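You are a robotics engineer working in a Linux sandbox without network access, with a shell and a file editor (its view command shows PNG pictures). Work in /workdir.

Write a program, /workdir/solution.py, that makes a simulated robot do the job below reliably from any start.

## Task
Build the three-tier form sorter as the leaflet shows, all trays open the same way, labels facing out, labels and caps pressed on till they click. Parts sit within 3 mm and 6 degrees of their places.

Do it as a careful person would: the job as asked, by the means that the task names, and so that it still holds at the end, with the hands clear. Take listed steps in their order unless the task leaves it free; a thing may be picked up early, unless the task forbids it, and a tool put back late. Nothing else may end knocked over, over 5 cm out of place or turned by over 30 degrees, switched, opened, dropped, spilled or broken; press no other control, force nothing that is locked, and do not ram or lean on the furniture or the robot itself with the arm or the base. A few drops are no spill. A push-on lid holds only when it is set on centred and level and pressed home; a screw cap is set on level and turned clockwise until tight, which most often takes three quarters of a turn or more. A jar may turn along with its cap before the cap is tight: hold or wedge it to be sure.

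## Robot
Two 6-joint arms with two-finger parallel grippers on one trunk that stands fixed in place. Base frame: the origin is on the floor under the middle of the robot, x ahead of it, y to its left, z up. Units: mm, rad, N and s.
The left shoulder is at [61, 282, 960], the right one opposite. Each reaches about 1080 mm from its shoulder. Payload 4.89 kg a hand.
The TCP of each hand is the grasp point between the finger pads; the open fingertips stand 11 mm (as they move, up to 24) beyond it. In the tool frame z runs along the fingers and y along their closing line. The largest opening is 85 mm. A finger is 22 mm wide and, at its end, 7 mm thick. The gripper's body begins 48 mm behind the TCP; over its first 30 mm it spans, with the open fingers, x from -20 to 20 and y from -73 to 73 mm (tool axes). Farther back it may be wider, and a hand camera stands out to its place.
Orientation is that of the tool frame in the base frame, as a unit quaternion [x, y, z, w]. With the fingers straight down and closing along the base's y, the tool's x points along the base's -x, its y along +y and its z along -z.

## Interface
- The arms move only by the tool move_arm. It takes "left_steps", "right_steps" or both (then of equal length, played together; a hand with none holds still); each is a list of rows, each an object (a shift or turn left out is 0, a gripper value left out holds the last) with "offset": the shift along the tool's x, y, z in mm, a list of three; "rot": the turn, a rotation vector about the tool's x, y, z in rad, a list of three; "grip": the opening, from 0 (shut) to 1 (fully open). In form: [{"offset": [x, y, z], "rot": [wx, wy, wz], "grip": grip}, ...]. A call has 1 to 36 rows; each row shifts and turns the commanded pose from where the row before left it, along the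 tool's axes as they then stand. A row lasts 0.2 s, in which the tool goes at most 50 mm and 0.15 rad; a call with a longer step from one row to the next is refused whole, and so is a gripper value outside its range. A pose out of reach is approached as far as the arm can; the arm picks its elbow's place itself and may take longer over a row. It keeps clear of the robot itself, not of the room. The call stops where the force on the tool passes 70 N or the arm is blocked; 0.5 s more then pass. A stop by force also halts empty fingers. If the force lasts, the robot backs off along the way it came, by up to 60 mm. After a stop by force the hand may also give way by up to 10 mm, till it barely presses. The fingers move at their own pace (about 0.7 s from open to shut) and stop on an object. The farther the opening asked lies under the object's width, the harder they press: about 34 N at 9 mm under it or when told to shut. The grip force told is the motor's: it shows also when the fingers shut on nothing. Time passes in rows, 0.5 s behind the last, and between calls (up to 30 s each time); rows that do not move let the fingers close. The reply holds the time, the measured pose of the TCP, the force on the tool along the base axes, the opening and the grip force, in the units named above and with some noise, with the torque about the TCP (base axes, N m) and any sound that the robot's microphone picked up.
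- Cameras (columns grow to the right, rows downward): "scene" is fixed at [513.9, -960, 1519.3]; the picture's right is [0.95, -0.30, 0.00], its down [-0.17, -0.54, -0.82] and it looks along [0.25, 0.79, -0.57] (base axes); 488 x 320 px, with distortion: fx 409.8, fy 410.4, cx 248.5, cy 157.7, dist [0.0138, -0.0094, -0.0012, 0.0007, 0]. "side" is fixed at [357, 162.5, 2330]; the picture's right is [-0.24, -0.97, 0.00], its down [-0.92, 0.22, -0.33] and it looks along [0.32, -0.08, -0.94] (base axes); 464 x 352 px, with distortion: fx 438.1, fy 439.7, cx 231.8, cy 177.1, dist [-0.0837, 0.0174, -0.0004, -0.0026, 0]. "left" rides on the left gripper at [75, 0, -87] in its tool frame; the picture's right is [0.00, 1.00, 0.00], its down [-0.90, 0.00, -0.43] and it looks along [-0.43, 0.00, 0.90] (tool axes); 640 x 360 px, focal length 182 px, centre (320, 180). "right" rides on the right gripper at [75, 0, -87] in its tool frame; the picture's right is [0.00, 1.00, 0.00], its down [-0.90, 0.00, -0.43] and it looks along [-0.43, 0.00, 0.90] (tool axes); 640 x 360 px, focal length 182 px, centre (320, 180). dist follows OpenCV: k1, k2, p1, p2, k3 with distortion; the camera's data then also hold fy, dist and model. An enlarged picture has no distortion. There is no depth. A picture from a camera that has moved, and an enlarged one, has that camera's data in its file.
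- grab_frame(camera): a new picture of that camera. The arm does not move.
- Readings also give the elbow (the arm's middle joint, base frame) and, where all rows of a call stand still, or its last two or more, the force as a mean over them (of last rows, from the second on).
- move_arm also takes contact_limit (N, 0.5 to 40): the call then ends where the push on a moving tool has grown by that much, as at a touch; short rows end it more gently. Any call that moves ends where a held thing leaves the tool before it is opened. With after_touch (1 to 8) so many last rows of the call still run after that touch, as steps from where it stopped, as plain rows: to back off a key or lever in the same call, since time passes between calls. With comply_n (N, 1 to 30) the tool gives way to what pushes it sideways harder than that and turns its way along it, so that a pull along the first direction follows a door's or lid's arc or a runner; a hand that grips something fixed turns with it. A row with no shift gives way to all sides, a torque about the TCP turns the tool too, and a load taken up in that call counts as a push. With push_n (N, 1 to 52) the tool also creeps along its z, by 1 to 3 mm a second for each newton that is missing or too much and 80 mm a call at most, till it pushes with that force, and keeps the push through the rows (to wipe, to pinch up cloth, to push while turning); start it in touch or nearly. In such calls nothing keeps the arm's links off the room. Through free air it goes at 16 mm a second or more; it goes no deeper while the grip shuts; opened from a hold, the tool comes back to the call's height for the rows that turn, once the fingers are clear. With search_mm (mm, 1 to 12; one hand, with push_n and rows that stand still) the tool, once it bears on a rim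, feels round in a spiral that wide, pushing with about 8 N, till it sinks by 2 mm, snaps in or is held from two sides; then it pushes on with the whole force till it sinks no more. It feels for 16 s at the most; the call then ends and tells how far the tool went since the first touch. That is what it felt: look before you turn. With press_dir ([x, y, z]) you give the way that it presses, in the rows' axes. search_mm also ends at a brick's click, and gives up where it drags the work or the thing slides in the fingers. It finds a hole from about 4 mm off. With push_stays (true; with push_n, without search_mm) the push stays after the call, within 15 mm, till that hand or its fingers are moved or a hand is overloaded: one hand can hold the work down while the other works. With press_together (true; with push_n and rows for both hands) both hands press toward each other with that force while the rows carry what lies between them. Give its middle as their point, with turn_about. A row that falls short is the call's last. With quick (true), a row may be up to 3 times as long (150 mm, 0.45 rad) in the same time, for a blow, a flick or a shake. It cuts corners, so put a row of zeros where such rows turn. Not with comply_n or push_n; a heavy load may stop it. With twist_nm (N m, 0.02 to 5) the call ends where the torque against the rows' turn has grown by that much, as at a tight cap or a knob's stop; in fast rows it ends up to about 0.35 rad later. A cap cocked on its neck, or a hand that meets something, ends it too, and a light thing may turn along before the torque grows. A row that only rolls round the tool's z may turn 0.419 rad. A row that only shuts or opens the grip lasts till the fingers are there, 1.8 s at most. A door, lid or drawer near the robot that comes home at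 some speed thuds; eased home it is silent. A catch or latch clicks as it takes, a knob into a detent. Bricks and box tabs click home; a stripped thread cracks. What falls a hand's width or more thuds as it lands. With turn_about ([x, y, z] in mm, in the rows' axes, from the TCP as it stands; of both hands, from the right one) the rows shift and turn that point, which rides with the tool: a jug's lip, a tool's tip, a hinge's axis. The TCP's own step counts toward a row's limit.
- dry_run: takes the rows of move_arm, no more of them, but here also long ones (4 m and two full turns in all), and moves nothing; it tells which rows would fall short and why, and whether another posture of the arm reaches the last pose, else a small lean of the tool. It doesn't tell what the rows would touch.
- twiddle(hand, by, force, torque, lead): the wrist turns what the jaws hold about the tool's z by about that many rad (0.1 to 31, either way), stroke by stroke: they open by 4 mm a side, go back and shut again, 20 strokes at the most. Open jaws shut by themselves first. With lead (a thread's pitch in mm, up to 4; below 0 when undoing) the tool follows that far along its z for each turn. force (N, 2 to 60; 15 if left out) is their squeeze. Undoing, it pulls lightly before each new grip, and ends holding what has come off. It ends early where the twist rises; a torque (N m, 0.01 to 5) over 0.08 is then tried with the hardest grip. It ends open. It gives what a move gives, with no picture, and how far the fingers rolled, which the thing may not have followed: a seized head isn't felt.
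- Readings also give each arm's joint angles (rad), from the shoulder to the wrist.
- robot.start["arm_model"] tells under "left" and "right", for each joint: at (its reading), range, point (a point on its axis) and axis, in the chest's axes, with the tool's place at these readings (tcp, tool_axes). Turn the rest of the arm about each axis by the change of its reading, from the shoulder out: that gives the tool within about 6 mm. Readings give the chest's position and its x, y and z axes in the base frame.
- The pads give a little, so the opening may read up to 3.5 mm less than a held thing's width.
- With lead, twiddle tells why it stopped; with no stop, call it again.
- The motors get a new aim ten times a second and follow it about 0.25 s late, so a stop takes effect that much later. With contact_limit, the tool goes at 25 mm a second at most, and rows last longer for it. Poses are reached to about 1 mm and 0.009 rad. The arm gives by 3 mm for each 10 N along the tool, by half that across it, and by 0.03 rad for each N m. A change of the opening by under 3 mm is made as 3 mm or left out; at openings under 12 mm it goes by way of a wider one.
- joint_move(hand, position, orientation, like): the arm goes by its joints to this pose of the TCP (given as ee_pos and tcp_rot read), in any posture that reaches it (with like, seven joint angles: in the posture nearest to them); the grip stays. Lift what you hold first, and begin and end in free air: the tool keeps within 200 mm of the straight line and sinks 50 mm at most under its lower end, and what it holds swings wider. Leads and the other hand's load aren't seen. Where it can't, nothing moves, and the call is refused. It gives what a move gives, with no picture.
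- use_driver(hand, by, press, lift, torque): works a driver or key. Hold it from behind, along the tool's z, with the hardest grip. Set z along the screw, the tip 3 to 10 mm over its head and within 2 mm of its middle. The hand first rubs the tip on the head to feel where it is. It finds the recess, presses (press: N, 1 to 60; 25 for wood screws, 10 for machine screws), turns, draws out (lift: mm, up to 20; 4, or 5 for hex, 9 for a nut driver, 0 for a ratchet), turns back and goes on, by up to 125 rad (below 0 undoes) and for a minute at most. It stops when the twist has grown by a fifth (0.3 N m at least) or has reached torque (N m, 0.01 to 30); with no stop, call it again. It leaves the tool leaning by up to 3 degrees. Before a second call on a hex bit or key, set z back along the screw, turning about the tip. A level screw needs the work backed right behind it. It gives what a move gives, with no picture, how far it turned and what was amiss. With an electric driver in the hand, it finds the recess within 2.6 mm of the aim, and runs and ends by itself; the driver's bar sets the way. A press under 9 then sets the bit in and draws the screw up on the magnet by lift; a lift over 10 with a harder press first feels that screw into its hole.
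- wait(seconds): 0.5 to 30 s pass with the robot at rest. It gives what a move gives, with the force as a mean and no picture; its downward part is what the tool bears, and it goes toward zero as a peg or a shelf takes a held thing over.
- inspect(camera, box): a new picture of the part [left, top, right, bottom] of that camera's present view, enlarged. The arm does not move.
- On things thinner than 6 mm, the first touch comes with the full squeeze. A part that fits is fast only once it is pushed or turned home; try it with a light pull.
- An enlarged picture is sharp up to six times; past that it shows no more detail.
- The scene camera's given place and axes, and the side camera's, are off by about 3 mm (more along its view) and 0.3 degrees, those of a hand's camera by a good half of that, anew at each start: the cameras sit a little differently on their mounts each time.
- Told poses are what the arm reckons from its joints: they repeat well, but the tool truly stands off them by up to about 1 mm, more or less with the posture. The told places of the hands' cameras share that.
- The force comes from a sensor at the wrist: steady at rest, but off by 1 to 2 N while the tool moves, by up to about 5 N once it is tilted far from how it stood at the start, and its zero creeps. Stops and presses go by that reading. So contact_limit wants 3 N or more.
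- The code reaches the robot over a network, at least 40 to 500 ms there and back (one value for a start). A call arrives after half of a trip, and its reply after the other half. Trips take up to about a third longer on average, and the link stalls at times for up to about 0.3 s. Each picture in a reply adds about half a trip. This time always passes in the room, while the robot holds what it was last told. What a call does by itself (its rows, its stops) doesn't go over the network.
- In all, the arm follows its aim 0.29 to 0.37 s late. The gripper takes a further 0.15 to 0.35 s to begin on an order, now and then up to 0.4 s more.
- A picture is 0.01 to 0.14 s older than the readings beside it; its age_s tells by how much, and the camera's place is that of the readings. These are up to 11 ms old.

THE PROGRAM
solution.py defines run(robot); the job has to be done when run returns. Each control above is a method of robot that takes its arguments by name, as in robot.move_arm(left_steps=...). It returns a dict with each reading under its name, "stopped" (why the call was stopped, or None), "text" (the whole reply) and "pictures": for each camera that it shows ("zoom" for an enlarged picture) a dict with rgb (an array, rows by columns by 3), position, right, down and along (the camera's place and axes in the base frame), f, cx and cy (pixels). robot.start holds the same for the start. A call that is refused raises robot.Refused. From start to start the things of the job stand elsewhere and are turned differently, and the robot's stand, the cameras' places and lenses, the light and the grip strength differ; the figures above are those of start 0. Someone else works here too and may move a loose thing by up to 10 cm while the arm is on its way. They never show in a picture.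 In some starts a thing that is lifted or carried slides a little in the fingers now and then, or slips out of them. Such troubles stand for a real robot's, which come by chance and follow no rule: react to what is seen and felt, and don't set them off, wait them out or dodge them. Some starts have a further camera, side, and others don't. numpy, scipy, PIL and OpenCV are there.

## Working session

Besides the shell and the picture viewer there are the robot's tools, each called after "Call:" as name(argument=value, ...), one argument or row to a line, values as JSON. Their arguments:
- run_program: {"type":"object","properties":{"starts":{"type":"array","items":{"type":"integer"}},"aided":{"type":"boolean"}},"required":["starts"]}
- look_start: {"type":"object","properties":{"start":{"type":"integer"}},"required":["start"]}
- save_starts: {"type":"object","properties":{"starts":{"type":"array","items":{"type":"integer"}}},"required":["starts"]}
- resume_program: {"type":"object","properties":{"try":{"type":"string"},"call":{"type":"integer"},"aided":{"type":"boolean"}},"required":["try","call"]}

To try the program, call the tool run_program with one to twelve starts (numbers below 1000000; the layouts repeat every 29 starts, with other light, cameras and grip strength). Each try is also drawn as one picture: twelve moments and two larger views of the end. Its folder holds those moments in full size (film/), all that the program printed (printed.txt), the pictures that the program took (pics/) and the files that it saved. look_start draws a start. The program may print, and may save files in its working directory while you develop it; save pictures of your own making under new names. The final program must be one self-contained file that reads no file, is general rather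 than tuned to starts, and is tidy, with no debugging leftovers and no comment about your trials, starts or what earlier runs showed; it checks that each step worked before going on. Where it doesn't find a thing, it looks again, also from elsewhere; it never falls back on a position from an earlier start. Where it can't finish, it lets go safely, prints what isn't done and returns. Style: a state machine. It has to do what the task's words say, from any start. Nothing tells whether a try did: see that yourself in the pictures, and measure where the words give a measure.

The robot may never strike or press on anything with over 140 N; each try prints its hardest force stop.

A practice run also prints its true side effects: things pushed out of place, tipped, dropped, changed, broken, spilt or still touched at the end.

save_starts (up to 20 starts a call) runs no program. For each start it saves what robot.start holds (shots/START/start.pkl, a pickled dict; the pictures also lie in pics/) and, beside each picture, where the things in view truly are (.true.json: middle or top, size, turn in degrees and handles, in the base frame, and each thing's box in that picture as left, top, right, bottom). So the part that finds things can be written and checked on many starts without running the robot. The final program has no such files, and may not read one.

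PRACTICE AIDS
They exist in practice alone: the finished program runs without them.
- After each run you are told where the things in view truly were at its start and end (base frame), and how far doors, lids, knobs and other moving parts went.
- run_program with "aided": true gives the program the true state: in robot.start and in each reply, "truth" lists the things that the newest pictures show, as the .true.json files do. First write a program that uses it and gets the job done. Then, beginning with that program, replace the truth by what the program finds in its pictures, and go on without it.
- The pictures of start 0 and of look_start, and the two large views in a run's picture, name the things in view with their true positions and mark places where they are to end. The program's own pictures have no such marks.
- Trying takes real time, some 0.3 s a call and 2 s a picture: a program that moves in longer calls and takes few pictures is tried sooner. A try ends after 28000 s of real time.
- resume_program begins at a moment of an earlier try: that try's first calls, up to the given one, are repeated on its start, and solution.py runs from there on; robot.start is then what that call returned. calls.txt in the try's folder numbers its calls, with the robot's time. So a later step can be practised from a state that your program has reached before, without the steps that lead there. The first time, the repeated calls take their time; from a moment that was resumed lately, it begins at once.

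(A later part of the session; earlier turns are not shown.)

```bash
cd /workdir; cat dev/f_find.py
```

```text
# ---------------------------------------------------- finding things in views

DEBUG = False


def level_grid(origin, xs, ys, z):
    x, y = np.meshgrid(xs, ys, indexing="ij")
    return apply(origin, np.stack([x, y, np.full(x.shape, float(z))], -1))


def find_table(views, level):
    """The frame at the table's front left corner, x toward the back."""
    grid = level_grid(np.eye(4), np.arange(300, 1300, 4), np.arange(-1000, 1100, 4), level)
    wood = sum(view.shows("wood", grid) for view in views) > 0
    labels, _ = ndimage.label(ndimage.binary_opening(wood, iterations=2))
    top = labels == np.bincount(labels[labels > 0], minlength=1).argmax()
    if not 20000 < top.sum() < 90000:
        raise Setback("the table's top is not seen")
    rim = grid[top & ~ndimage.binary_erosion(top)]

    def straightest(direction, sign):
        along = sign * rim @ direction
        counts, bins = np.histogram(along, np.arange(along.max() - 150, along.max() + 4, 2))
        counts = np.convolve(counts, np.ones(3), "same")
        return counts.max(), sign * (bins[counts.argmax()] + 1)

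    yaw = max(np.arange(-0.35, 0.35, 0.003), key=lambda a: straightest(turn(Z * a)[:, 0], -1)[0])
    R = turn(Z * yaw)
    return frame(R @ (straightest(R[:, 0], -1)[1], straightest(R[:, 1], 1)[1], level), R)


def paper_edge(views, table, depths, length):
    """The frame on the table where wood gives way to paper along a line of this length."""
    xs, ys = np.arange(depths[0] - 90, depths[1] + 90, 3.0), np.arange(-1190, -10, 3.0)
    grid = level_grid(table, xs, ys, 0)
    paper = np.ones(grid.shape[:2], np.float32)
    for view in views:
        tone = view.read(view.tone, view.project(grid))
        pale = np.clip(1 - (tone[..., 0] - tone[..., 2]) / view.warmth, 0, 0.7)
        paper = np.where(view.sees(grid.reshape(-1, 3)).reshape(paper.shape), np.minimum(paper, pale), paper)
    rise = np.maximum(np.roll(paper, -3, 0) - np.roll(paper, 3, 0), 0) * (np.roll(paper, -3, 0) < 1)
    best = (0.0,)
    for yaw in np.arange(-0.3, 0.3, 0.015):
        along = np.arange(-length / 2, length / 2, 9.0)
        line = np.rint(np.outer(along, (-math.sin(yaw), math.cos(yaw))) / 3).astype(int)
        worth = sum(np.roll(rise, -step, (0, 1)) for step in line)[30:-30]
        i, j = np.unravel_index(worth.argmax(), worth.shape)
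        best = max(best, (worth[i, j], xs[i + 30], ys[j], yaw))
    return table @ flat_frame(best[1], best[2], 0, best[3])


def find_backdrop(views, table, depth):
    """The wall, the leaflet that leans behind this depth, and the boxes behind it, as bodies."""
    leaflet = paper_edge(views, table, (depth, depth + 150), 430)
    behind = (inverse(table) @ leaflet)[0, 3] + 60
    boxes = (inverse(table) @ paper_edge(views, table, (behind, behind + 160), 300))[0, 3]
    return [(Shape([[(-900, 900), (0, 100), (-700, 1500)]], pitch=5000), table),
            (Shape([[(-5, 150), (-235, 235), (0, 330)]], pitch=1000), leaflet @ frame(R=turn(Y * 0.25))),
            (Shape([[(boxes - 12, 800), (-1200, 0), (0, 260)]], pitch=5000), table)]


def fit_tray(part, guess, views, spread, bodies=()):
    """The better of the two ways round in which a level tray may stand."""
    fits = [fit(part.shape, guess @ frame(R=turn(Z * angle)), views, spread, bodies)
            for angle in (0, np.pi)]
    return max(fits, key=lambda found: found.share)


def find_tray(part, views, level):
    """A level tray whose floor lies near this height."""
    grid = level_grid(np.eye(4), np.arange(400, 1300, 3), np.arange(-900, 900, 3), level + 22)
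    best = Fit(None, 0.0, 0)
    for view in views:
        labels, count = ndimage.label(ndimage.binary_opening(view.shows(part.colour, grid), iterations=3))
        for label in range(1, count + 1):
            cells = grid[labels == label][:, :2].astype(np.float32)
            if not 20000 < 9 * len(cells) < 75000:
                continue
            (x, y), (length, width), angle = cv2.minAreaRect(cells)
            guess = flat_frame(x, y, level, math.radians(angle + (90 if width > length else 0)))
            rough = fit(part.shape, guess, views, (14, 14, 1, 0, 0, 0.1))
            found = fit_tray(part, rough.pose, views, (3, 3, 0.3, 0, 0, 0.02))
            best = max(best, found, key=lambda each: each.share)
    return best.pose if best.share > 0.35 else None


def find_rack(views, table, middle, side):
    """The packing board on one side of the base tray, by the risers that stand in its rail."""
    level = table[2, 3] + RAIL_TOP + 42
    tops = np.array([view.on_level(uv, level) for view in views
                     for uv in view.blobs("pale", level, 0, 25, 260)]).reshape(-1, 3)
    across = side * (tops - middle) @ table[:3, 1]
    tops = tops[(across > 200) & (across < 560)]
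    best, guess = 0.0, None
    for top, slot, yaw in itertools.product(tops, RAIL_RISERS, np.arange(-0.3, 0.3, 0.015)):
        along = turn(Z * yaw) @ table[:3, 0]
        places = top + np.outer(np.array(RAIL_RISERS) - slot, along)
        near = np.exp(-((places[:, None] - tops) ** 2).sum(2) / 50).sum(1)
        if np.sqrt(near).sum() > best:
            best = np.sqrt(near).sum()
            guess = flat_frame(*(top - slot * along)[:2], table[2, 3], yaw + yaw_of(table))
    return guess if best > 2.6 else None


class Silhouette:
    """The patch of a colour near a point as one view has it, on a plane of 1 mm cells."""

    def __init__(self, view, colour, point, size, bodies, convex):
        self.eye, self.depth = view.eye, np.linalg.norm(point - view.eye)
        self.axes = axes_from(point - view.eye, view.camera[:3, 1])
        self.half = int(size + 14)
        steps = np.arange(-self.half, self.half + 1.0)
        plane = level_grid(frame(point, self.axes), steps, steps, 0)
        uv = view.project(plane)
        blocked = ~view.sees(view.on_level(uv, point[2] + 2).reshape(-1, 3), bodies).reshape(uv.shape[:2])
        mask = ndimage.binary_opening(view.shows(colour, plane) & ~blocked, iterations=1 if convex else 2)
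        labels, count = ndimage.label(mask)
        weight = np.exp(-(steps[:, None] ** 2 + steps ** 2) / size ** 2)
        self.area, self.middle = 0, point
        if count:
            mask = labels == 1 + np.argmax(ndimage.sum(weight, labels, range(1, count + 1)))
            if convex:
                hull = cv2.convexHull(np.argwhere(mask)[:, ::-1].astype(np.int32))
                mask = cv2.fillConvexPoly(np.zeros(mask.shape, np.uint8), hull, 1) > 0
            mask = ndimage.binary_fill_holes(mask)
            self.area, self.middle = mask.sum(), plane[mask].mean(0)
        around = ndimage.binary_dilation(mask, iterations=9) & ~ndimage.binary_dilation(mask, iterations=3)
        self.worth = np.zeros(mask.shape, np.float32)
        if self.area and (around & ~blocked).any():
            tone = view.read(view.tone, uv)
            tone = tone + 1.2 * (tone - tone.mean(2, keepdims=True))
            own = np.median(tone[ndimage.binary_erosion(mask, iterations=2) | (mask & (self.area < 150))], 0)
            contrast = np.median(tone[around & ~blocked], 0) - own
            worth = np.clip((0.42 - (tone - own) @ contrast / (contrast @ contrast + 1e-3)) / 0.15, -1, 1)
            worth = np.where(ndimage.binary_dilation(mask, iterations=3), worth, np.minimum(worth, 0))
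            worth = np.where(mask & convex, 1.0, worth) * ~blocked
            self.worth[:] = worth.T / max(worth[worth > 0].sum(), 80)

    def scores(self, pieces):
        """How well each candidate, given as convex pieces (n, m, 3), covers the patch and no more."""
        corners = []
        for piece in pieces:
            v = (piece - self.eye) @ self.axes
            corners.append(np.rint(16 * (self.depth * v[..., :2] / v[..., 2:] + self.half)).astype(np.int32))
        scores = []
        for candidate in zip(*corners):
            canvas = np.zeros_like(self.worth)
            for points in candidate:
                cv2.fillConvexPoly(canvas, cv2.convexHull(points), 1.0, cv2.LINE_4, 4)
            scores.append(np.vdot(canvas, self.worth))
        return np.array(scores)


def crossing(outlines, point):
    """Where the rays through the middles of the patches meet."""
    A, b = 0.01 * np.eye(3), 0.01 * point
    for outline in outlines:
        ray = unit(outline.middle - outline.eye)
        across = np.eye(3) - np.outer(ray, ray)
        A, b = A + across, b + across @ outline.eye
    return np.linalg.solve(A, b)


def likely_poses(shape, point, outlines, bodies):
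    """Poses that differ from each other and suit the outlines, the best first."""
    rng = np.random.default_rng(2)
    resting = [turn(Z * yaw) @ R for yaw in np.arange(0, 2 * np.pi, 0.15)
               for R in (np.eye(3), turn(Y * np.pi / 2), turn(X * np.pi))]
    poses = np.tile(np.eye(4), (len(resting) + 500, 1, 1))
    poses[:, :3, :3] = np.concatenate([resting, Rotation.random(500, random_state=rng).as_matrix()])
    poses[:, :3, 3] = point

    def worth(poses):
        pieces = [placed(poses, piece) for piece in shape.pieces]
        sunk = -clearance(np.hstack(pieces), 0.0, bodies, 2.0)
        return np.mean([outline.scores(pieces) for outline in outlines], 0) - 0.02 * np.maximum(sunk - 1.5, 0)

    def unlike(poses, count, least):
        chosen = []
        for pose in poses[np.argsort(-worth(poses))]:
            points = apply(frame(R=pose[:3, :3]), np.vstack(shape.pieces))
            if all(shape.distance(points @ other[:3, :3]).max() > least for other in chosen):
                chosen.append(pose)
                if len(chosen) == count:
                    break
        return np.array(chosen)

    poses = unlike(poses, 16, 3.0)
    for width in 0.8 ** np.arange(9):
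        step = rng.normal(size=(len(poses), 14, 6)) * width * (2, 2, 2, 0.1, 0.1, 0.1)
        step[:, 0] = 0
        tried = np.repeat(poses[:, None], 14, 1)
        tried[..., :3, 3] += step[..., :3]
        tried[..., :3, :3] = turn(step[..., 3:].reshape(-1, 3)).reshape(-1, 14, 3, 3) @ tried[..., :3, :3]
        poses = tried[np.arange(len(poses)), worth(tried.reshape(-1, 4, 4)).reshape(-1, 14).argmax(1)]
    return unlike(poses, 7, 1.8)


def identify(part, point, views, bodies):
    """How a small loose part near the point lies, from two or more views; a Fit, or None."""
    shape = part.shape
    for _ in range(2):
        outlines = [Silhouette(view, part.colour, point, shape.size, bodies, not len(shape.rods))
                    for view in views if view.sees(point[None])[0]]
        outlines = [outline for outline in outlines if outline.area > 80]
        if len(outlines) < 2:
            return None
        point = crossing(outlines, point)
    results = []
    for pose in likely_poses(shape, point, outlines, bodies):
        found = fit(shape, pose, views, (2, 2, 2, 0.12, 0.12, 0.12), bodies)
        found = fit(shape, found.pose, views, (1, 1, 1, 0.06, 0.06, 0.06), bodies)
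        pieces = [placed(found.pose[None], piece) for piece in shape.pieces]
        gap = clearance(placed(found.pose[None], shape.points), 0.0, bodies, 4.0)[0]
        cover = np.mean([outline.scores(pieces) for outline in outlines])
        results.append((found.share + 2 * cover - 0.04 * max(abs(gap) - 1.5, 0), found, cover, gap))
    if DEBUG: print('     ', ' '.join(f"[{r[0]:.2f} s{r[1].share:.2f} c{r[2]:.2f} g{r[3]:.1f} t{np.degrees(angle_between(r[1].pose[:3,2],Z)):.0f}]" for r in sorted(results,key=lambda r:-r[0])[:4])); DEBUG.append(outlines)
    return max(results, key=lambda result: result[0])[1]


def label_facing(part, pose, views, bodies):
    """The label's pose with the slot down and the window in front, or None if these aren't seen."""
    def face(normal, *groups):
        for view in views:
            if unit(view.eye - pose[:3, 3]) @ pose[:3, :3] @ normal > 0.28:
                placed = [apply(pose, group) for group in groups]
                if view.sees(np.vstack(placed), bodies).mean() > 0.8:
                    yield view, placed

    slot, window = [], []
    for sign in (-1, 1):
        line = [(x, y, 10 * sign) for x in (-1, 0, 1) for y in range(-12, 13, 4)]
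        ends = [(x, y, 10 * sign) for x in (-2, 0, 2) for y in (-24, -21, 21, 24)]
        for view, placed in face(sign * Z, line, ends):
            inner, outer = (np.median(view.read(view.tone, view.project(p)).max(1)) for p in placed)
            slot.append(sign * np.clip(outer - inner - 0.17, -0.17, 0.3))
        pane = [(6 * sign, y, z) for y in range(-20, 21, 4) for z in (-4, 0, 4)]
        for view, placed in face(sign * X, pane):
            window.append(sign * (0.55 - view.shows(part.colour, placed[0]).mean()))
    if abs(sum(slot)) < 0.08 or abs(sum(window)) < 0.2:
        return None
    x, z = -np.sign(sum(window)), -np.sign(sum(slot))
    return pose @ frame(R=np.diag([x, x * z, z]))


def clearance(points, radii, bodies, enough=60.0):
    """For each set of balls (n, m, 3), the least gap to the bodies, up to `enough`."""
    gaps = np.full(points.shape[:2], enough)
    radii = np.broadcast_to(radii, gaps.shape)
    low, high = points.min((0, 1)) - radii.max() - enough, points.max((0, 1)) + radii.max() + enough
    for shape, pose in bodies:
        middle = apply(pose, shape.middle)
        extent = np.abs(pose[:3, :3]) @ (shape.most - shape.middle)
        if (middle + extent < low).any() or (middle - extent > high).any():
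            continue
        near = points[..., 2] - radii < middle[2] + extent[2] + enough
        local = apply(inverse(pose), points[near])
        close = (np.abs(local - shape.middle) - (shape.most - shape.middle)).max(1) < radii[near] + enough
        near[near] = close
        gaps[near] = np.minimum(gaps[near], shape.distance(local[close]) - radii[near])
    return gaps.min(1)
```

```bash
cd /workdir; cat dev/g_arm.py dev/h_bench.py
```

```text
# ---------------------------------------------------------------- the arms

ROW_SHIFT, ROW_TURN = 45.0, 0.14
CLEAR_ROWS = 200


def paced(leg, tail):
    """Poses along a leg, one for each row, so that the tool starts and stops gently."""
    gaps = [gap_between(a, b) for a, b in zip(leg, leg[1:])]
    lengths = np.cumsum([0] + [max(d / ROW_SHIFT, a / ROW_TURN, 1e-9) for d, a in gaps])
    for count in itertools.count(1):
        k = np.arange(count)
        steps = np.minimum(0.97, 0.35 * np.minimum(k + 1, count - k))
        if steps.sum() >= lengths[-1]:
            break
    marks = np.cumsum(steps) * lengths[-1] / steps.sum()
    if tail and lengths[-1] - np.append(0, marks)[-2] > 0.13:
        marks = np.insert(marks, -1, marks[-1] - 0.06)
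    places = np.interp(marks, lengths, np.arange(len(leg)))
    return [blend(leg[i], leg[i + 1], place - i)
            for place, i in zip(places, np.minimum(places.astype(int), len(leg) - 2))]


class Arm:
    """One arm with its gripper and camera, and what it holds."""

    def __init__(self, robot, hand):
        self.robot, self.hand = robot, hand
        self.kinematics = Kinematics(robot.start, hand)
        self._read(robot.start)
        self.mount = inverse(self.pose) @ told_camera(robot.start["pictures"][hand])
        self.trim = np.eye(4)
        self.load = None
        self.hold = None

    def _read(self, reply):
        self.pose = frame(reply[self.hand + "_ee_pos"],
                          Rotation.from_quat(reply[self.hand + "_tcp_rot"]).as_matrix())
        self.opening = reply[self.hand + "_gripper_width"]
        self.force = np.array(reply[self.hand + "_wrist_force"], float)
        self.heard = str(reply.get("heard", ""))

    def _run(self, rows, **options):
        """Plays the rows; tells why they stopped, if they did."""
        for first in range(0, len(rows), 36):
            reply = self.robot.move_arm(**{self.hand + "_steps": rows[first:first + 36]}, **options)
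            self._read(reply)
            if reply["stopped"]:
                return reply["stopped"]
        return None

    def _rows(self, legs, tail):
        poses = [self.pose] + [pose for leg in legs for pose in paced(leg, tail and leg is legs[-1])]
        steps = [inverse(a) @ b for a, b in zip(poses, poses[1:])]
        return [{"offset": step[:3, 3].tolist(), "rot": rotvec(step[:3, :3]).tolist()} for step in steps]

    def travel(self, legs, opening=None):
        """Follows a route through free air, setting the fingers on its last leg."""
        rows = self._rows(legs, True)
        if opening is not None:
            rows[-min(len(rows), 6)]["grip"] = opening / 85
        stopped = self._run(rows)
        distance, angle = gap_between(self.pose, legs[-1][-1])
        if stopped or distance > 6 or angle > 0.06:
            raise Setback(f"the {self.hand} arm fell short: {stopped}")

    def go(self, pose):
        self.travel([[self.pose, pose]])

    def feel(self, pose, limit):
        """Goes slowly to the pose; tells whether something was touched on the way."""
        return bool(self._run(self._rows([[self.pose, pose]], False), contact_limit=limit))

    def grip(self, opening):
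        self._run([{"grip": min(opening / 85, 1.0)}])

    def push(self, force, rows, **options):
        """Pushes straight down with this force for so many rows."""
        return self._run([{}] * rows, push_n=force, press_dir=(-self.pose[2, :3]).tolist(), **options)

    def camera(self, poses):
        return poses @ self.mount @ self.trim

    def glimpse(self, poses, points):
        """Where points lie in the camera's whole picture, for tool poses (n, 4, 4)."""
        picture, camera = self.robot.start["pictures"][self.hand], self.camera(poses)
        v = (np.reshape(points, (-1, 3)) - camera[..., None, :3, 3]) @ camera[..., :3, :3]
        return (picture["cx"], picture["cy"]) + picture["f"] * v[..., :2] / np.maximum(v[..., 2:], 1.0)

    def picture(self, point=None, radius=0.0):
        """The whole picture, or the enlarged part of it that shows a ball round the point."""
        if point is None:
            picture = self.robot.grab_frame(camera=self.hand)["pictures"][self.hand]
        else:
            size = np.array(self.robot.start["pictures"][self.hand]["rgb"].shape[1::-1], float)
            axes = self.camera(self.pose)[:3, :3].T
            uv = self.glimpse(self.pose, point + radius * np.vstack([axes, -axes]))
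            half = size * np.clip((np.ptp(uv, axis=0) / size).max(), 1 / 6, 1) / 2
            middle = np.clip((uv.min(0) + uv.max(0)) / 2, half, size - half)
            box = np.append(middle - half, middle + half).tolist()
            picture = self.robot.inspect(camera=self.hand, box=box)["pictures"]["zoom"]
        self.pose = told_camera(picture) @ inverse(self.mount)
        return picture

    def calibrate(self):
        """Finds how the camera truly sits, by where it sees the open fingers."""
        views = [View(self.picture(apply(self.pose, (0, y, 5)), 14), self.mount) for y in (-45, 45)]
        found = fit(finger_lines(self.opening), np.eye(4), views, [4.5] * 3 + [0.004] * 3,
                    about=self.mount[:3, 3])
        if found.share < 0.7:
            raise Setback(f"the {self.hand} camera does not show its fingers")
        self.trim = inverse(self.mount) @ inverse(found.pose) @ self.mount

    def hand_balls(self):
        """Balls in the tool frame that fill the hand and its load."""
        balls = hand_balls(round(min(self.opening, 85)))
        if self.load is None:
            return balls
        points = self.load.shape.points
        points = apply(inverse(self.hold), points[::1 + len(points) // 70])
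        return np.vstack([balls, np.column_stack([points, np.zeros(len(points))])])

    def link_balls(self, q):
        """Middles (n, m, 3) and radii of balls that fill the arm for joint angles (n, 6)."""
        _, at = self.kinematics.links(q)
        lateral, n, e, z = self.kinematics.lateral, at["n"], at["e"], at["z"]
        outward = n * self.kinematics.side
        rods = [(self.kinematics.base + lateral[1] * n, at["elbow"] + lateral[1] * n, 65, 6),
                (at["elbow"] + 10 * outward, at["elbow"] + lateral[1] * n, 70, 3),
                (at["elbow"] + lateral[3] * n, at["end"] + lateral[3] * n, 55, 9),
                (at["end"] + 8 * outward, at["bend"], 55, 4),
                (at["bend"] - 20 * e, at["centre"], 55, 3),
                (at["centre"] - 20 * z, at["centre"] + 150 * z, 53, 4)]
        middles = [a + share * (b - a) for a, b, _, count in rods for share in np.linspace(0, 1, count)]
        return np.stack(middles, 1), np.repeat([rod[2] for rod in rods], [rod[3] for rod in rods])


# ------------------------------------------------- what is known of the bench

TABLE_HEIGHT = 740.0
COLOURS = ("blue", "green", "red")
Step = collections.namedtuple("Step", "name choices tier seat")


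@functools.lru_cache(maxsize=None)
def lump(radius):
    """Stands in for a small thing that has only been sighted."""
    return Shape(rods=[(0, 0, -10, 12, radius, radius)], pitch=100)


class Bench:
    """The table, what stands fast on it, the parts of the kit, and the steps of the leaflet."""

    def __init__(self):
        kinds = make_kinds()
        self.trays = [Part(f"{colour} tray", kinds["top tray" if colour == "red" else "tray"], colour)
                      for colour in COLOURS]
        self.labels = [Part(f"{colour} label", kinds["label"], colour) for colour in COLOURS]
        self.risers = [Part("riser", kinds["riser"], "pale") for _ in range(8)]
        self.caps = [Part("cap", kinds["cap"], "black") for _ in range(4)]
        self.divider = Part("divider", kinds["divider"], "pale")
        self.parts = [*self.trays, *self.labels, *self.risers, *self.caps, self.divider]
        self.table = None
        self.ground, self.backdrop = [], []
        self.steps = list(self._leaflet())

    def _leaflet(self):
        """The steps in their order. A seat is given in the frame of its tier's tray."""
        corners = [f"{'rear' if x > 0 else 'front'} {'left' if y > 0 else 'right'}" for x, y in HOLES]
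        for tier, (tray, label) in enumerate(zip(self.trays, self.labels)):
            if tier > 0:
                yield Step(tray.name, [tray], tier - 1, frame(Z * TIER))
            if tier == 2:
                yield Step("divider", [self.divider], tier, frame((GUIDE_X, 0, 23)))
            yield Step(label.name, [label], tier, frame((-115.5, 0, 26)))
            name, choices, height = ("cap", self.caps, 7) if tier == 2 else ("riser", self.risers, 20)
            for corner, (x, y) in zip(corners, HOLES):
                yield Step(f"{corner} {name} on the {tray.name}", choices, tier,
                           frame((x, y, TRAY_HEIGHT + height)))

    def things(self, *without):
        return [part for part in self.parts
                if part.pose is not None and not part.held and part not in without]

    def solids(self, *without):
        """The bodies whose shapes and places are known well."""
        return self.ground + [(part.shape, part.pose) for part in self.things(*without) if part.sure]

    def obstacles(self, *without):
        """All that a hand has to keep clear of."""
        lumps = [(lump(round(part.shape.size)), part.pose) for part in self.things(*without) if not part.sure]
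        return self.solids(*without) + self.backdrop + lumps

    def surface(self, eye, ray):
        """Where a ray first meets a known surface, or None."""
        points = eye + np.arange(40, 1200, 1.5)[:, None] * ray
        solid = clearance(points[:, None], 0.0, self.solids(), 1.0) < 0
        return points[solid.argmax()] if solid.any() else None

    def goal(self, step):
        return self.trays[step.tier].pose @ step.seat

    def move_tower(self, tray, pose):
        """Takes a new pose for a tray, and for all that is built together with it."""
        change = pose @ inverse(tray.pose)
        for part in self.things():
            if part is tray or (part.seat is not None and tray.seat is not None):
                part.pose = change @ part.pose

    def levels(self, points, *without):
        """The height of the topmost known surface at each of the points' places."""
        heights = np.arange(TABLE_HEIGHT + 230.5, TABLE_HEIGHT - 2, -1.0)
        column = points[:, None] * (1, 1, 0) + heights[:, None] * Z
        solid = clearance(column.reshape(-1, 1, 3), 0.0, self.solids(*without), 1.0) < 0
        solid = solid.reshape(len(points), -1)
        return np.where(solid.any(1), heights[solid.argmax(1)] + 0.5, 0.0)

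    def settled(self, part, pose):
        """The pose with a round part's y axis level, and laid flat where it nearly lies flat."""
        R, round_part = pose[:3, :3], len(part.shape.rods) > 0
        if round_part and abs(R[2, 2]) < 0.995:
            R = axes_from(R[:, 2], np.cross(Z, R[:, 2]))
        up = np.abs(R[2]).argmax()
        flat = frame(pose[:3, 3], swing(R[:, up] * np.sign(R[2, up]), Z) @ R)
        points = apply(flat, part.shape.points)
        drop = points[:, 2].min() - self.levels(pose[None, :3, 3], part)[0]
        if abs(R[2, up]) > (0.985 if round_part else 0.996) and abs(drop) < 2:
            return shifted(flat, -drop * Z)
        return frame(pose[:3, 3], R)

    def clearings(self, part):
        """Level places with room round them, where a small part can be laid down."""
        spots = level_grid(self.table, np.arange(48, 340, 24), np.arange(-1100, -99, 25), 0).reshape(-1, 3)
        ring = np.array([turn(Z * angle)[:, 0] for angle in np.arange(8) * np.pi / 4])
        spots[:, 2] = self.levels(spots, part)
        above = spots[:, None] + np.vstack([Z, Z + 22 * ring]) * (1, 1, 26)
        room = clearance(above, 0.0, self.obstacles(part))
        spots = spots[(room > 24) & (spots[:, 2] < TABLE_HEIGHT + 20)]
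        round_about = self.levels((spots[:, None] + 38 * ring).reshape(-1, 3), part).reshape(-1, 8)
        spots = spots[(round_about == spots[:, 2:]).all(1)]
        for tray in self.things():
            if tray in self.trays and (tray.colour == part.colour or tray.seat is not None):
                spots = spots[(np.abs(apply(inverse(tray.pose), spots)[:, :2]) > (117, 83)).any(1)]
        return spots
```

```bash
cd /workdir; cat dev/i_plan.py
```

```text
# ---------------------------------------------------------------- planning

Move = collections.namedtuple("Move", "arm pick hold width spare place cost final")
SPARE = 7
REGRIP = 3.0
TOOL_AXES = np.array([turn(turn(Z * heading)[:, 0] * tilt) @ turn(Z * roll) @ DOWN
                      for tilt, count in ((0, 1), (0.3, 6), (0.6, 10), (0.9, 12))
                      for heading in np.arange(count) * 2 * np.pi / count
                      for roll in np.arange(12) * np.pi / 6])


def raised(poses, by):
    """Tool poses drawn back upward within the plane of their finger pads."""
    closing = poses[..., :3, 1]
    poses = poses.copy()
    poses[..., :3, 3] += by * unit(Z - closing * closing[..., 2:])
    return poses


class Planner:
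    """Chooses holds, routes and places to look from."""

    def __init__(self, bench, arms):
        self.bench, self.arms = bench, arms

    def other(self, arm):
        return self.arms[1 - self.arms.index(arm)]

    def reach_costs(self, arm, tools, bodies):
        """How awkward each tool pose is for the arm; infinite where it can't stand or rise."""
        q, room = arm.kinematics.solve(tools)
        room = np.minimum(room, arm.kinematics.solve(frame(Z * 45) @ tools)[1])
        costs = np.where(room > 0.04, 2 * np.exp(-np.maximum(room, 0) / 0.12), np.inf)
        able = np.isfinite(costs)
        if able.any():
            gap = clearance(*arm.link_balls(q[able]), bodies, 30.0)
            across = np.maximum(-arm.kinematics.side * tools[able, 1, 3], 0) / 250
            costs[able] += np.where(gap > 0, 0.5 - gap / 60 + across, np.inf)
        return costs

    def hand_costs(self, tools, widths, bodies, spare):
        """How cramped, steep and hard to watch each hold is, whichever arm takes it."""
        gaps = np.full(len(tools), -1.0)
        for width in np.unique(widths):
            balls = grip_balls(int(width), spare)
            near = np.flatnonzero((widths == width) & (tools[:, 2, 2] < -0.2))
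            lowest = (tools[near, 2, :3] @ balls[:, :3].T - balls[:, 3]).min(1) + tools[near, 2, 3]
            near = near[lowest > TABLE_HEIGHT + 1]
            if len(near):
                gaps[near] = clearance(placed(tools[near], balls[:, :3]), balls[:, 3], bodies, 10.0)
        tilt = np.arccos(np.clip(-tools[:, 2, 2], -1, 1))
        sight = np.arccos(np.clip(-tools[:, 2, :3] @ unit((-75, 0, 100)), -1, 1))
        costs = 2.5 * np.exp(-np.maximum(gaps, 0) / 2.5) + 0.8 * tilt ** 2 + (sight - 0.55) ** 2
        return np.where(gaps > 1.2, costs, np.inf)

    def hold_costs(self, kind, pose, holds, widths, bodies, spare=SPARE):
        """The cost (arm, hold) of holding a part that lies so, and the tool's pose for each."""
        tools = ((pose @ kind.turns)[:, None] @ holds).reshape(-1, 4, 4)
        hand = self.hand_costs(tools, np.tile(np.rint(widths), len(kind.turns)), bodies, spare)
        costs, able = np.full((len(self.arms), len(tools)), np.inf), np.isfinite(hand)
        if able.any():
            for row, arm in zip(costs, self.arms):
                row[able] = hand[able] + self.reach_costs(arm, tools[able], bodies)
        costs = costs.reshape(len(self.arms), len(kind.turns), len(holds))
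        return costs.min(1), pose @ kind.turns[costs.argmin(1)] @ holds

    def stages(self, part):
        """Poses in which the part may be laid down to be taken anew."""
        spots, found = self.bench.clearings(part), []
        if not len(spots):
            return found
        for y in (300, 60, -250):
            spot = spots[np.hypot(spots[:, 0] - 620, 0.5 * (spots[:, 1] - y)).argmin()]
            found += [flat_frame(*spot, yaw) @ rest for rest in part.kind.rests
                      for yaw in yaw_of(self.bench.table) + np.arange(12) * np.pi / 6]
        return found

    def plan(self, part, goal, staged):
        """The first move of the cheapest way to bring a part to its goal, or None.

        If staged, the part may be laid down on the way, and the shutting fingers may turn it.
        """
        kind, bodies = part.kind, self.bench.obstacles(part)

        def table(pose, spare=SPARE):
            return self.hold_costs(kind, pose, kind.holds, kind.widths, bodies, spare)

        last = to_go = table(goal)[0]
        stages = self.stages(part) if staged else []
        if stages:
            costs = np.array([table(stage)[0] for stage in stages])
            for _ in range(3):
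                onward = (costs + kind.costs + to_go).min((1, 2)) + REGRIP
                by_way = costs + onward[:, None, None]
                to_go = np.minimum(last, by_way.min(0))
        moves = []
        for skew in (0, -0.25, 0.25, -0.5, 0.5) if stages and part.shape.size < 40 else (0,):
            pose, spare = nudged(part.pose, np.append(np.zeros(5), skew), np.eye(3), part.pose[:3, 3]), SPARE + round(40 * abs(skew))
            first, picks = table(pose, spare)
            total = first + kind.costs + to_go + 12 * abs(skew)
            total[:, kind.widths * abs(skew) > 15] = np.inf
            a, h = np.unravel_index(total.argmin(), total.shape)
            if np.isfinite(total[a, h]):
                final = last[a, h] <= to_go[a, h]
                place = goal if final else stages[by_way[:, a, h].argmin()]
                moves.append(Move(self.arms[a], picks[a, h], inverse(pose) @ picks[a, h], kind.widths[h],
                                  spare, place, total[a, h], final))
        return min(moves, key=lambda move: move.cost, default=None)

    def placing(self, arm, place, width):
        """The part's pose at a place, turned as suits the hold that the arm has on it."""
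        part = arm.load
        costs, tools = self.hold_costs(part.kind, place, arm.hold[None], [width], self.bench.obstacles(part))
        k = self.arms.index(arm)
        return tools[k, 0] @ inverse(arm.hold) if np.isfinite(costs[k, 0]) else None

    def spare(self, tool, width, bodies, most):
        """How much wider than a part the fingers can stand at this pose."""
        spares = [spare for spare in (36, 24, 16, 11, SPARE) if spare <= most]
        gaps = [clearance(placed(tool[None], balls[:, :3]), balls[:, 3], bodies, 3.0)[0]
                for balls in (grip_balls(round(width), spare) for spare in spares)]
        return next(spare for spare, gap in zip(spares, gaps) if gap >= gaps[-1] - 0.1)

    def gaps(self, arm, tools, balls):
        """The least gap of the arm, its hand and its load to all else, for each tool pose."""
        q, room = arm.kinematics.solve(tools)
        bodies, other = self.bench.obstacles(), self.other(arm)
        hand = placed(tools, balls[:, :3])
        links, radii = arm.link_balls(q)
        gaps = np.minimum(clearance(hand, balls[:, 3], bodies, 30.0), clearance(links, radii, bodies, 30.0) + 10)
        theirs, their_radii = other.link_balls(other.kinematics.solve(other.pose)[0])
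        coarse = hand_balls(round(other.opening))[::4]
        theirs = np.vstack([theirs[0], apply(other.pose, coarse[:, :3])])
        their_radii = np.append(their_radii, coarse[:, 3] + 15)
        mine, radii = np.hstack([links, hand[:, ::3]]), np.append(radii, balls[::3, 3] + 10)
        apart = np.linalg.norm(mine[:, :, None] - theirs, axis=3) - radii[:, None] - their_radii
        return np.where(room > 0.0, np.minimum(gaps, apart.min((1, 2))), -100.0)

    def legs(self, arm, A, B):
        """The straight way from one pose to another, if the arm can follow it, else the joints' way."""
        distance, angle = gap_between(A, B)
        shares = np.linspace(0, 1, 2 + int(max(distance / 15, angle / 0.06)))
        straight = np.array([blend(A, B, share) for share in shares])
        q, room = arm.kinematics.solve(straight)
        if room.min() >= min(room[0], room[-1], 0.1) - 0.02 and np.abs(np.diff(q, axis=0)).max() < 0.2:
            return straight
        shares = np.linspace(0, 1, 2 + int(np.abs(q[-1] - q[0]).sum() / 0.05))
        curved = arm.kinematics.links(q[0] + shares[:, None] * (q[-1] - q[0]))[0]
        curved[0], curved[-1] = A, B
        return curved

    def route(self, arm, goal, opening=None):
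        """Legs from where the arm stands to the goal that keep clear of all that is known."""
        start, balls = arm.pose, arm.hand_balls()
        if opening is not None:
            balls = np.vstack([balls, hand_balls(round(opening))])
        ends = np.maximum(self.gaps(arm, np.array([start, goal]), balls), -5)
        best, margin = None, -3.0
        for ways in self._ways(arm, start, goal):
            if len(ways) > 2 and arm.kinematics.solve(ways[1:-1])[1].min() < 0.02:
                continue
            legs = [self.legs(arm, a, b) for a, b in zip(ways, ways[1:])]
            tools = np.concatenate(legs)
            away = [np.linalg.norm(tools[:, :3, 3] - end[:3, 3], axis=1) for end in (start, goal)]
            needed = np.minimum(18, np.minimum(ends[0] + 0.15 * away[0], ends[1] + 0.15 * away[1]) - 1)
            gaps = self.gaps(arm, tools[1:], balls)
            worst = (np.where(gaps > 10, np.maximum(gaps - needed[1:], -2), gaps - needed[1:])).min()
            if worst >= 0:
                return legs
            if worst > margin:
                best, margin = legs, worst
        if best is None:
            raise Setback(f"the {arm.hand} arm finds no free way")
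        return best

    def _ways(self, arm, start, goal):
        """Corners for routes, the likeliest first."""
        def over(pose, level, back):
            inward = unit((arm.kinematics.base - pose[:3, 3]) * (1, 1, 0))
            return shifted(pose, max(level - pose[2, 3], 0) * Z + back * inward)

        yield [start, goal]
        low = min(start[2, 3], goal[2, 3])
        for back in (0, 45, 110):
            for level in low + np.array([45, 90, 140, 200, 260, 330]):
                lifted = [over(pose, level, back * (level > pose[2, 3])) for pose in (start, goal)]
                yield [start] + [up for up, end in zip(lifted, (start, goal)) if up[2, 3] > end[2, 3]] + [goal]
        for level in (0, 80, 160):
            for y in (200, 330, 60):
                middle = frame((520, arm.kinematics.side * y, TABLE_HEIGHT + 330), blend(start, goal, 0.5)[:3, :3])
                yield [start, over(start, start[2, 3] + level + 1, 0.3 * level), middle,
                       over(goal, goal[2, 3] + level + 1, 0.3 * level), goal]

    def vantage(self, arm, point, distance, merit, bodies):
        """A tool pose whose camera shows the point, from a direction that has merit; or None."""
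        ways = np.array([turn(Z * heading) @ (math.sin(slant), 0, math.cos(slant))
                         for slant, count in ((0, 1), (0.3, 8), (0.6, 16), (0.85, 16))
                         for heading in np.arange(count) * 2 * np.pi / count])
        worth = np.array([merit(way) if in_sight(point[None], point + 400 * way, bodies)[0] else -np.inf
                          for way in ways])
        camera = arm.camera(np.eye(4))
        sight = -(ways @ TOOL_AXES) @ camera[:3, :3]
        across, down = (sight[..., k] / np.maximum(sight[..., 2], 1e-3) for k in (0, 1))
        axes, way = np.nonzero((np.abs(across) < 0.8) & (down > -0.65) & (down < -0.08) & np.isfinite(worth))
        tools = np.tile(np.eye(4), (len(way), 1, 1))
        tools[:, :3, :3] = TOOL_AXES[axes]
        tools[:, :3, 3] = point + distance * ways[way] - TOOL_AXES[axes] @ camera[:3, 3]
        q, room = arm.kinematics.solve(tools)
        effort = np.abs(q - arm.kinematics.solve(arm.pose)[0]).max(1, initial=0)
        order = np.argsort(0.25 * effort + 0.15 * np.abs(across[axes, way]) - worth[way])
        order = order[room[order] > 0.1]
        for first in range(0, min(len(order), 600), 60):
            batch = tools[order[first:first + 60]]
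            free = self.gaps(arm, batch, arm.hand_balls()) > 20
            if free.any():
                return batch[free.argmax()]
        return None

    def pressing(self, arm, point, bodies):
        """The pose in which shut fingertips bear on a point from above, and its cost."""
        R = np.array([turn(Z * heading) @ turn(X * tilt) @ DOWN for heading in np.arange(24) * np.pi / 12
                      for tilt in (0, -0.2, 0.2, -0.35, 0.35, -0.5, 0.5, -0.65, 0.65, -0.8, 0.8)])
        tips = np.column_stack([np.zeros(len(R)), -6 * np.sign(R[:, 2, 1].round(3)), np.full(len(R), finger_tip(0))])
        tools = np.tile(np.eye(4), (len(R), 1, 1))
        tools[:, :3, :3], tools[:, :3, 3] = R, point - np.einsum("nij,nj->ni", R, tips)
        costs = self.reach_costs(arm, tools, bodies) + 3 * (1 - R[:, 2, 2] ** 2)
        costs += 0.1 * np.abs(arm.kinematics.solve(tools)[0] - arm.kinematics.solve(arm.pose)[0]).max(1)
        able = np.flatnonzero(np.isfinite(costs))
        if len(able):
            lifted = frame(Z * 25) @ tools[able]
            balls = hand_balls(0)
            free = clearance(placed(tools[able], balls[:, :3]), balls[:, 3], bodies, 10.0) > 2
            costs[able[~free | (self.gaps(arm, lifted, balls) < 12)]] = np.inf
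        return tools[costs.argmin()], costs.min()
```

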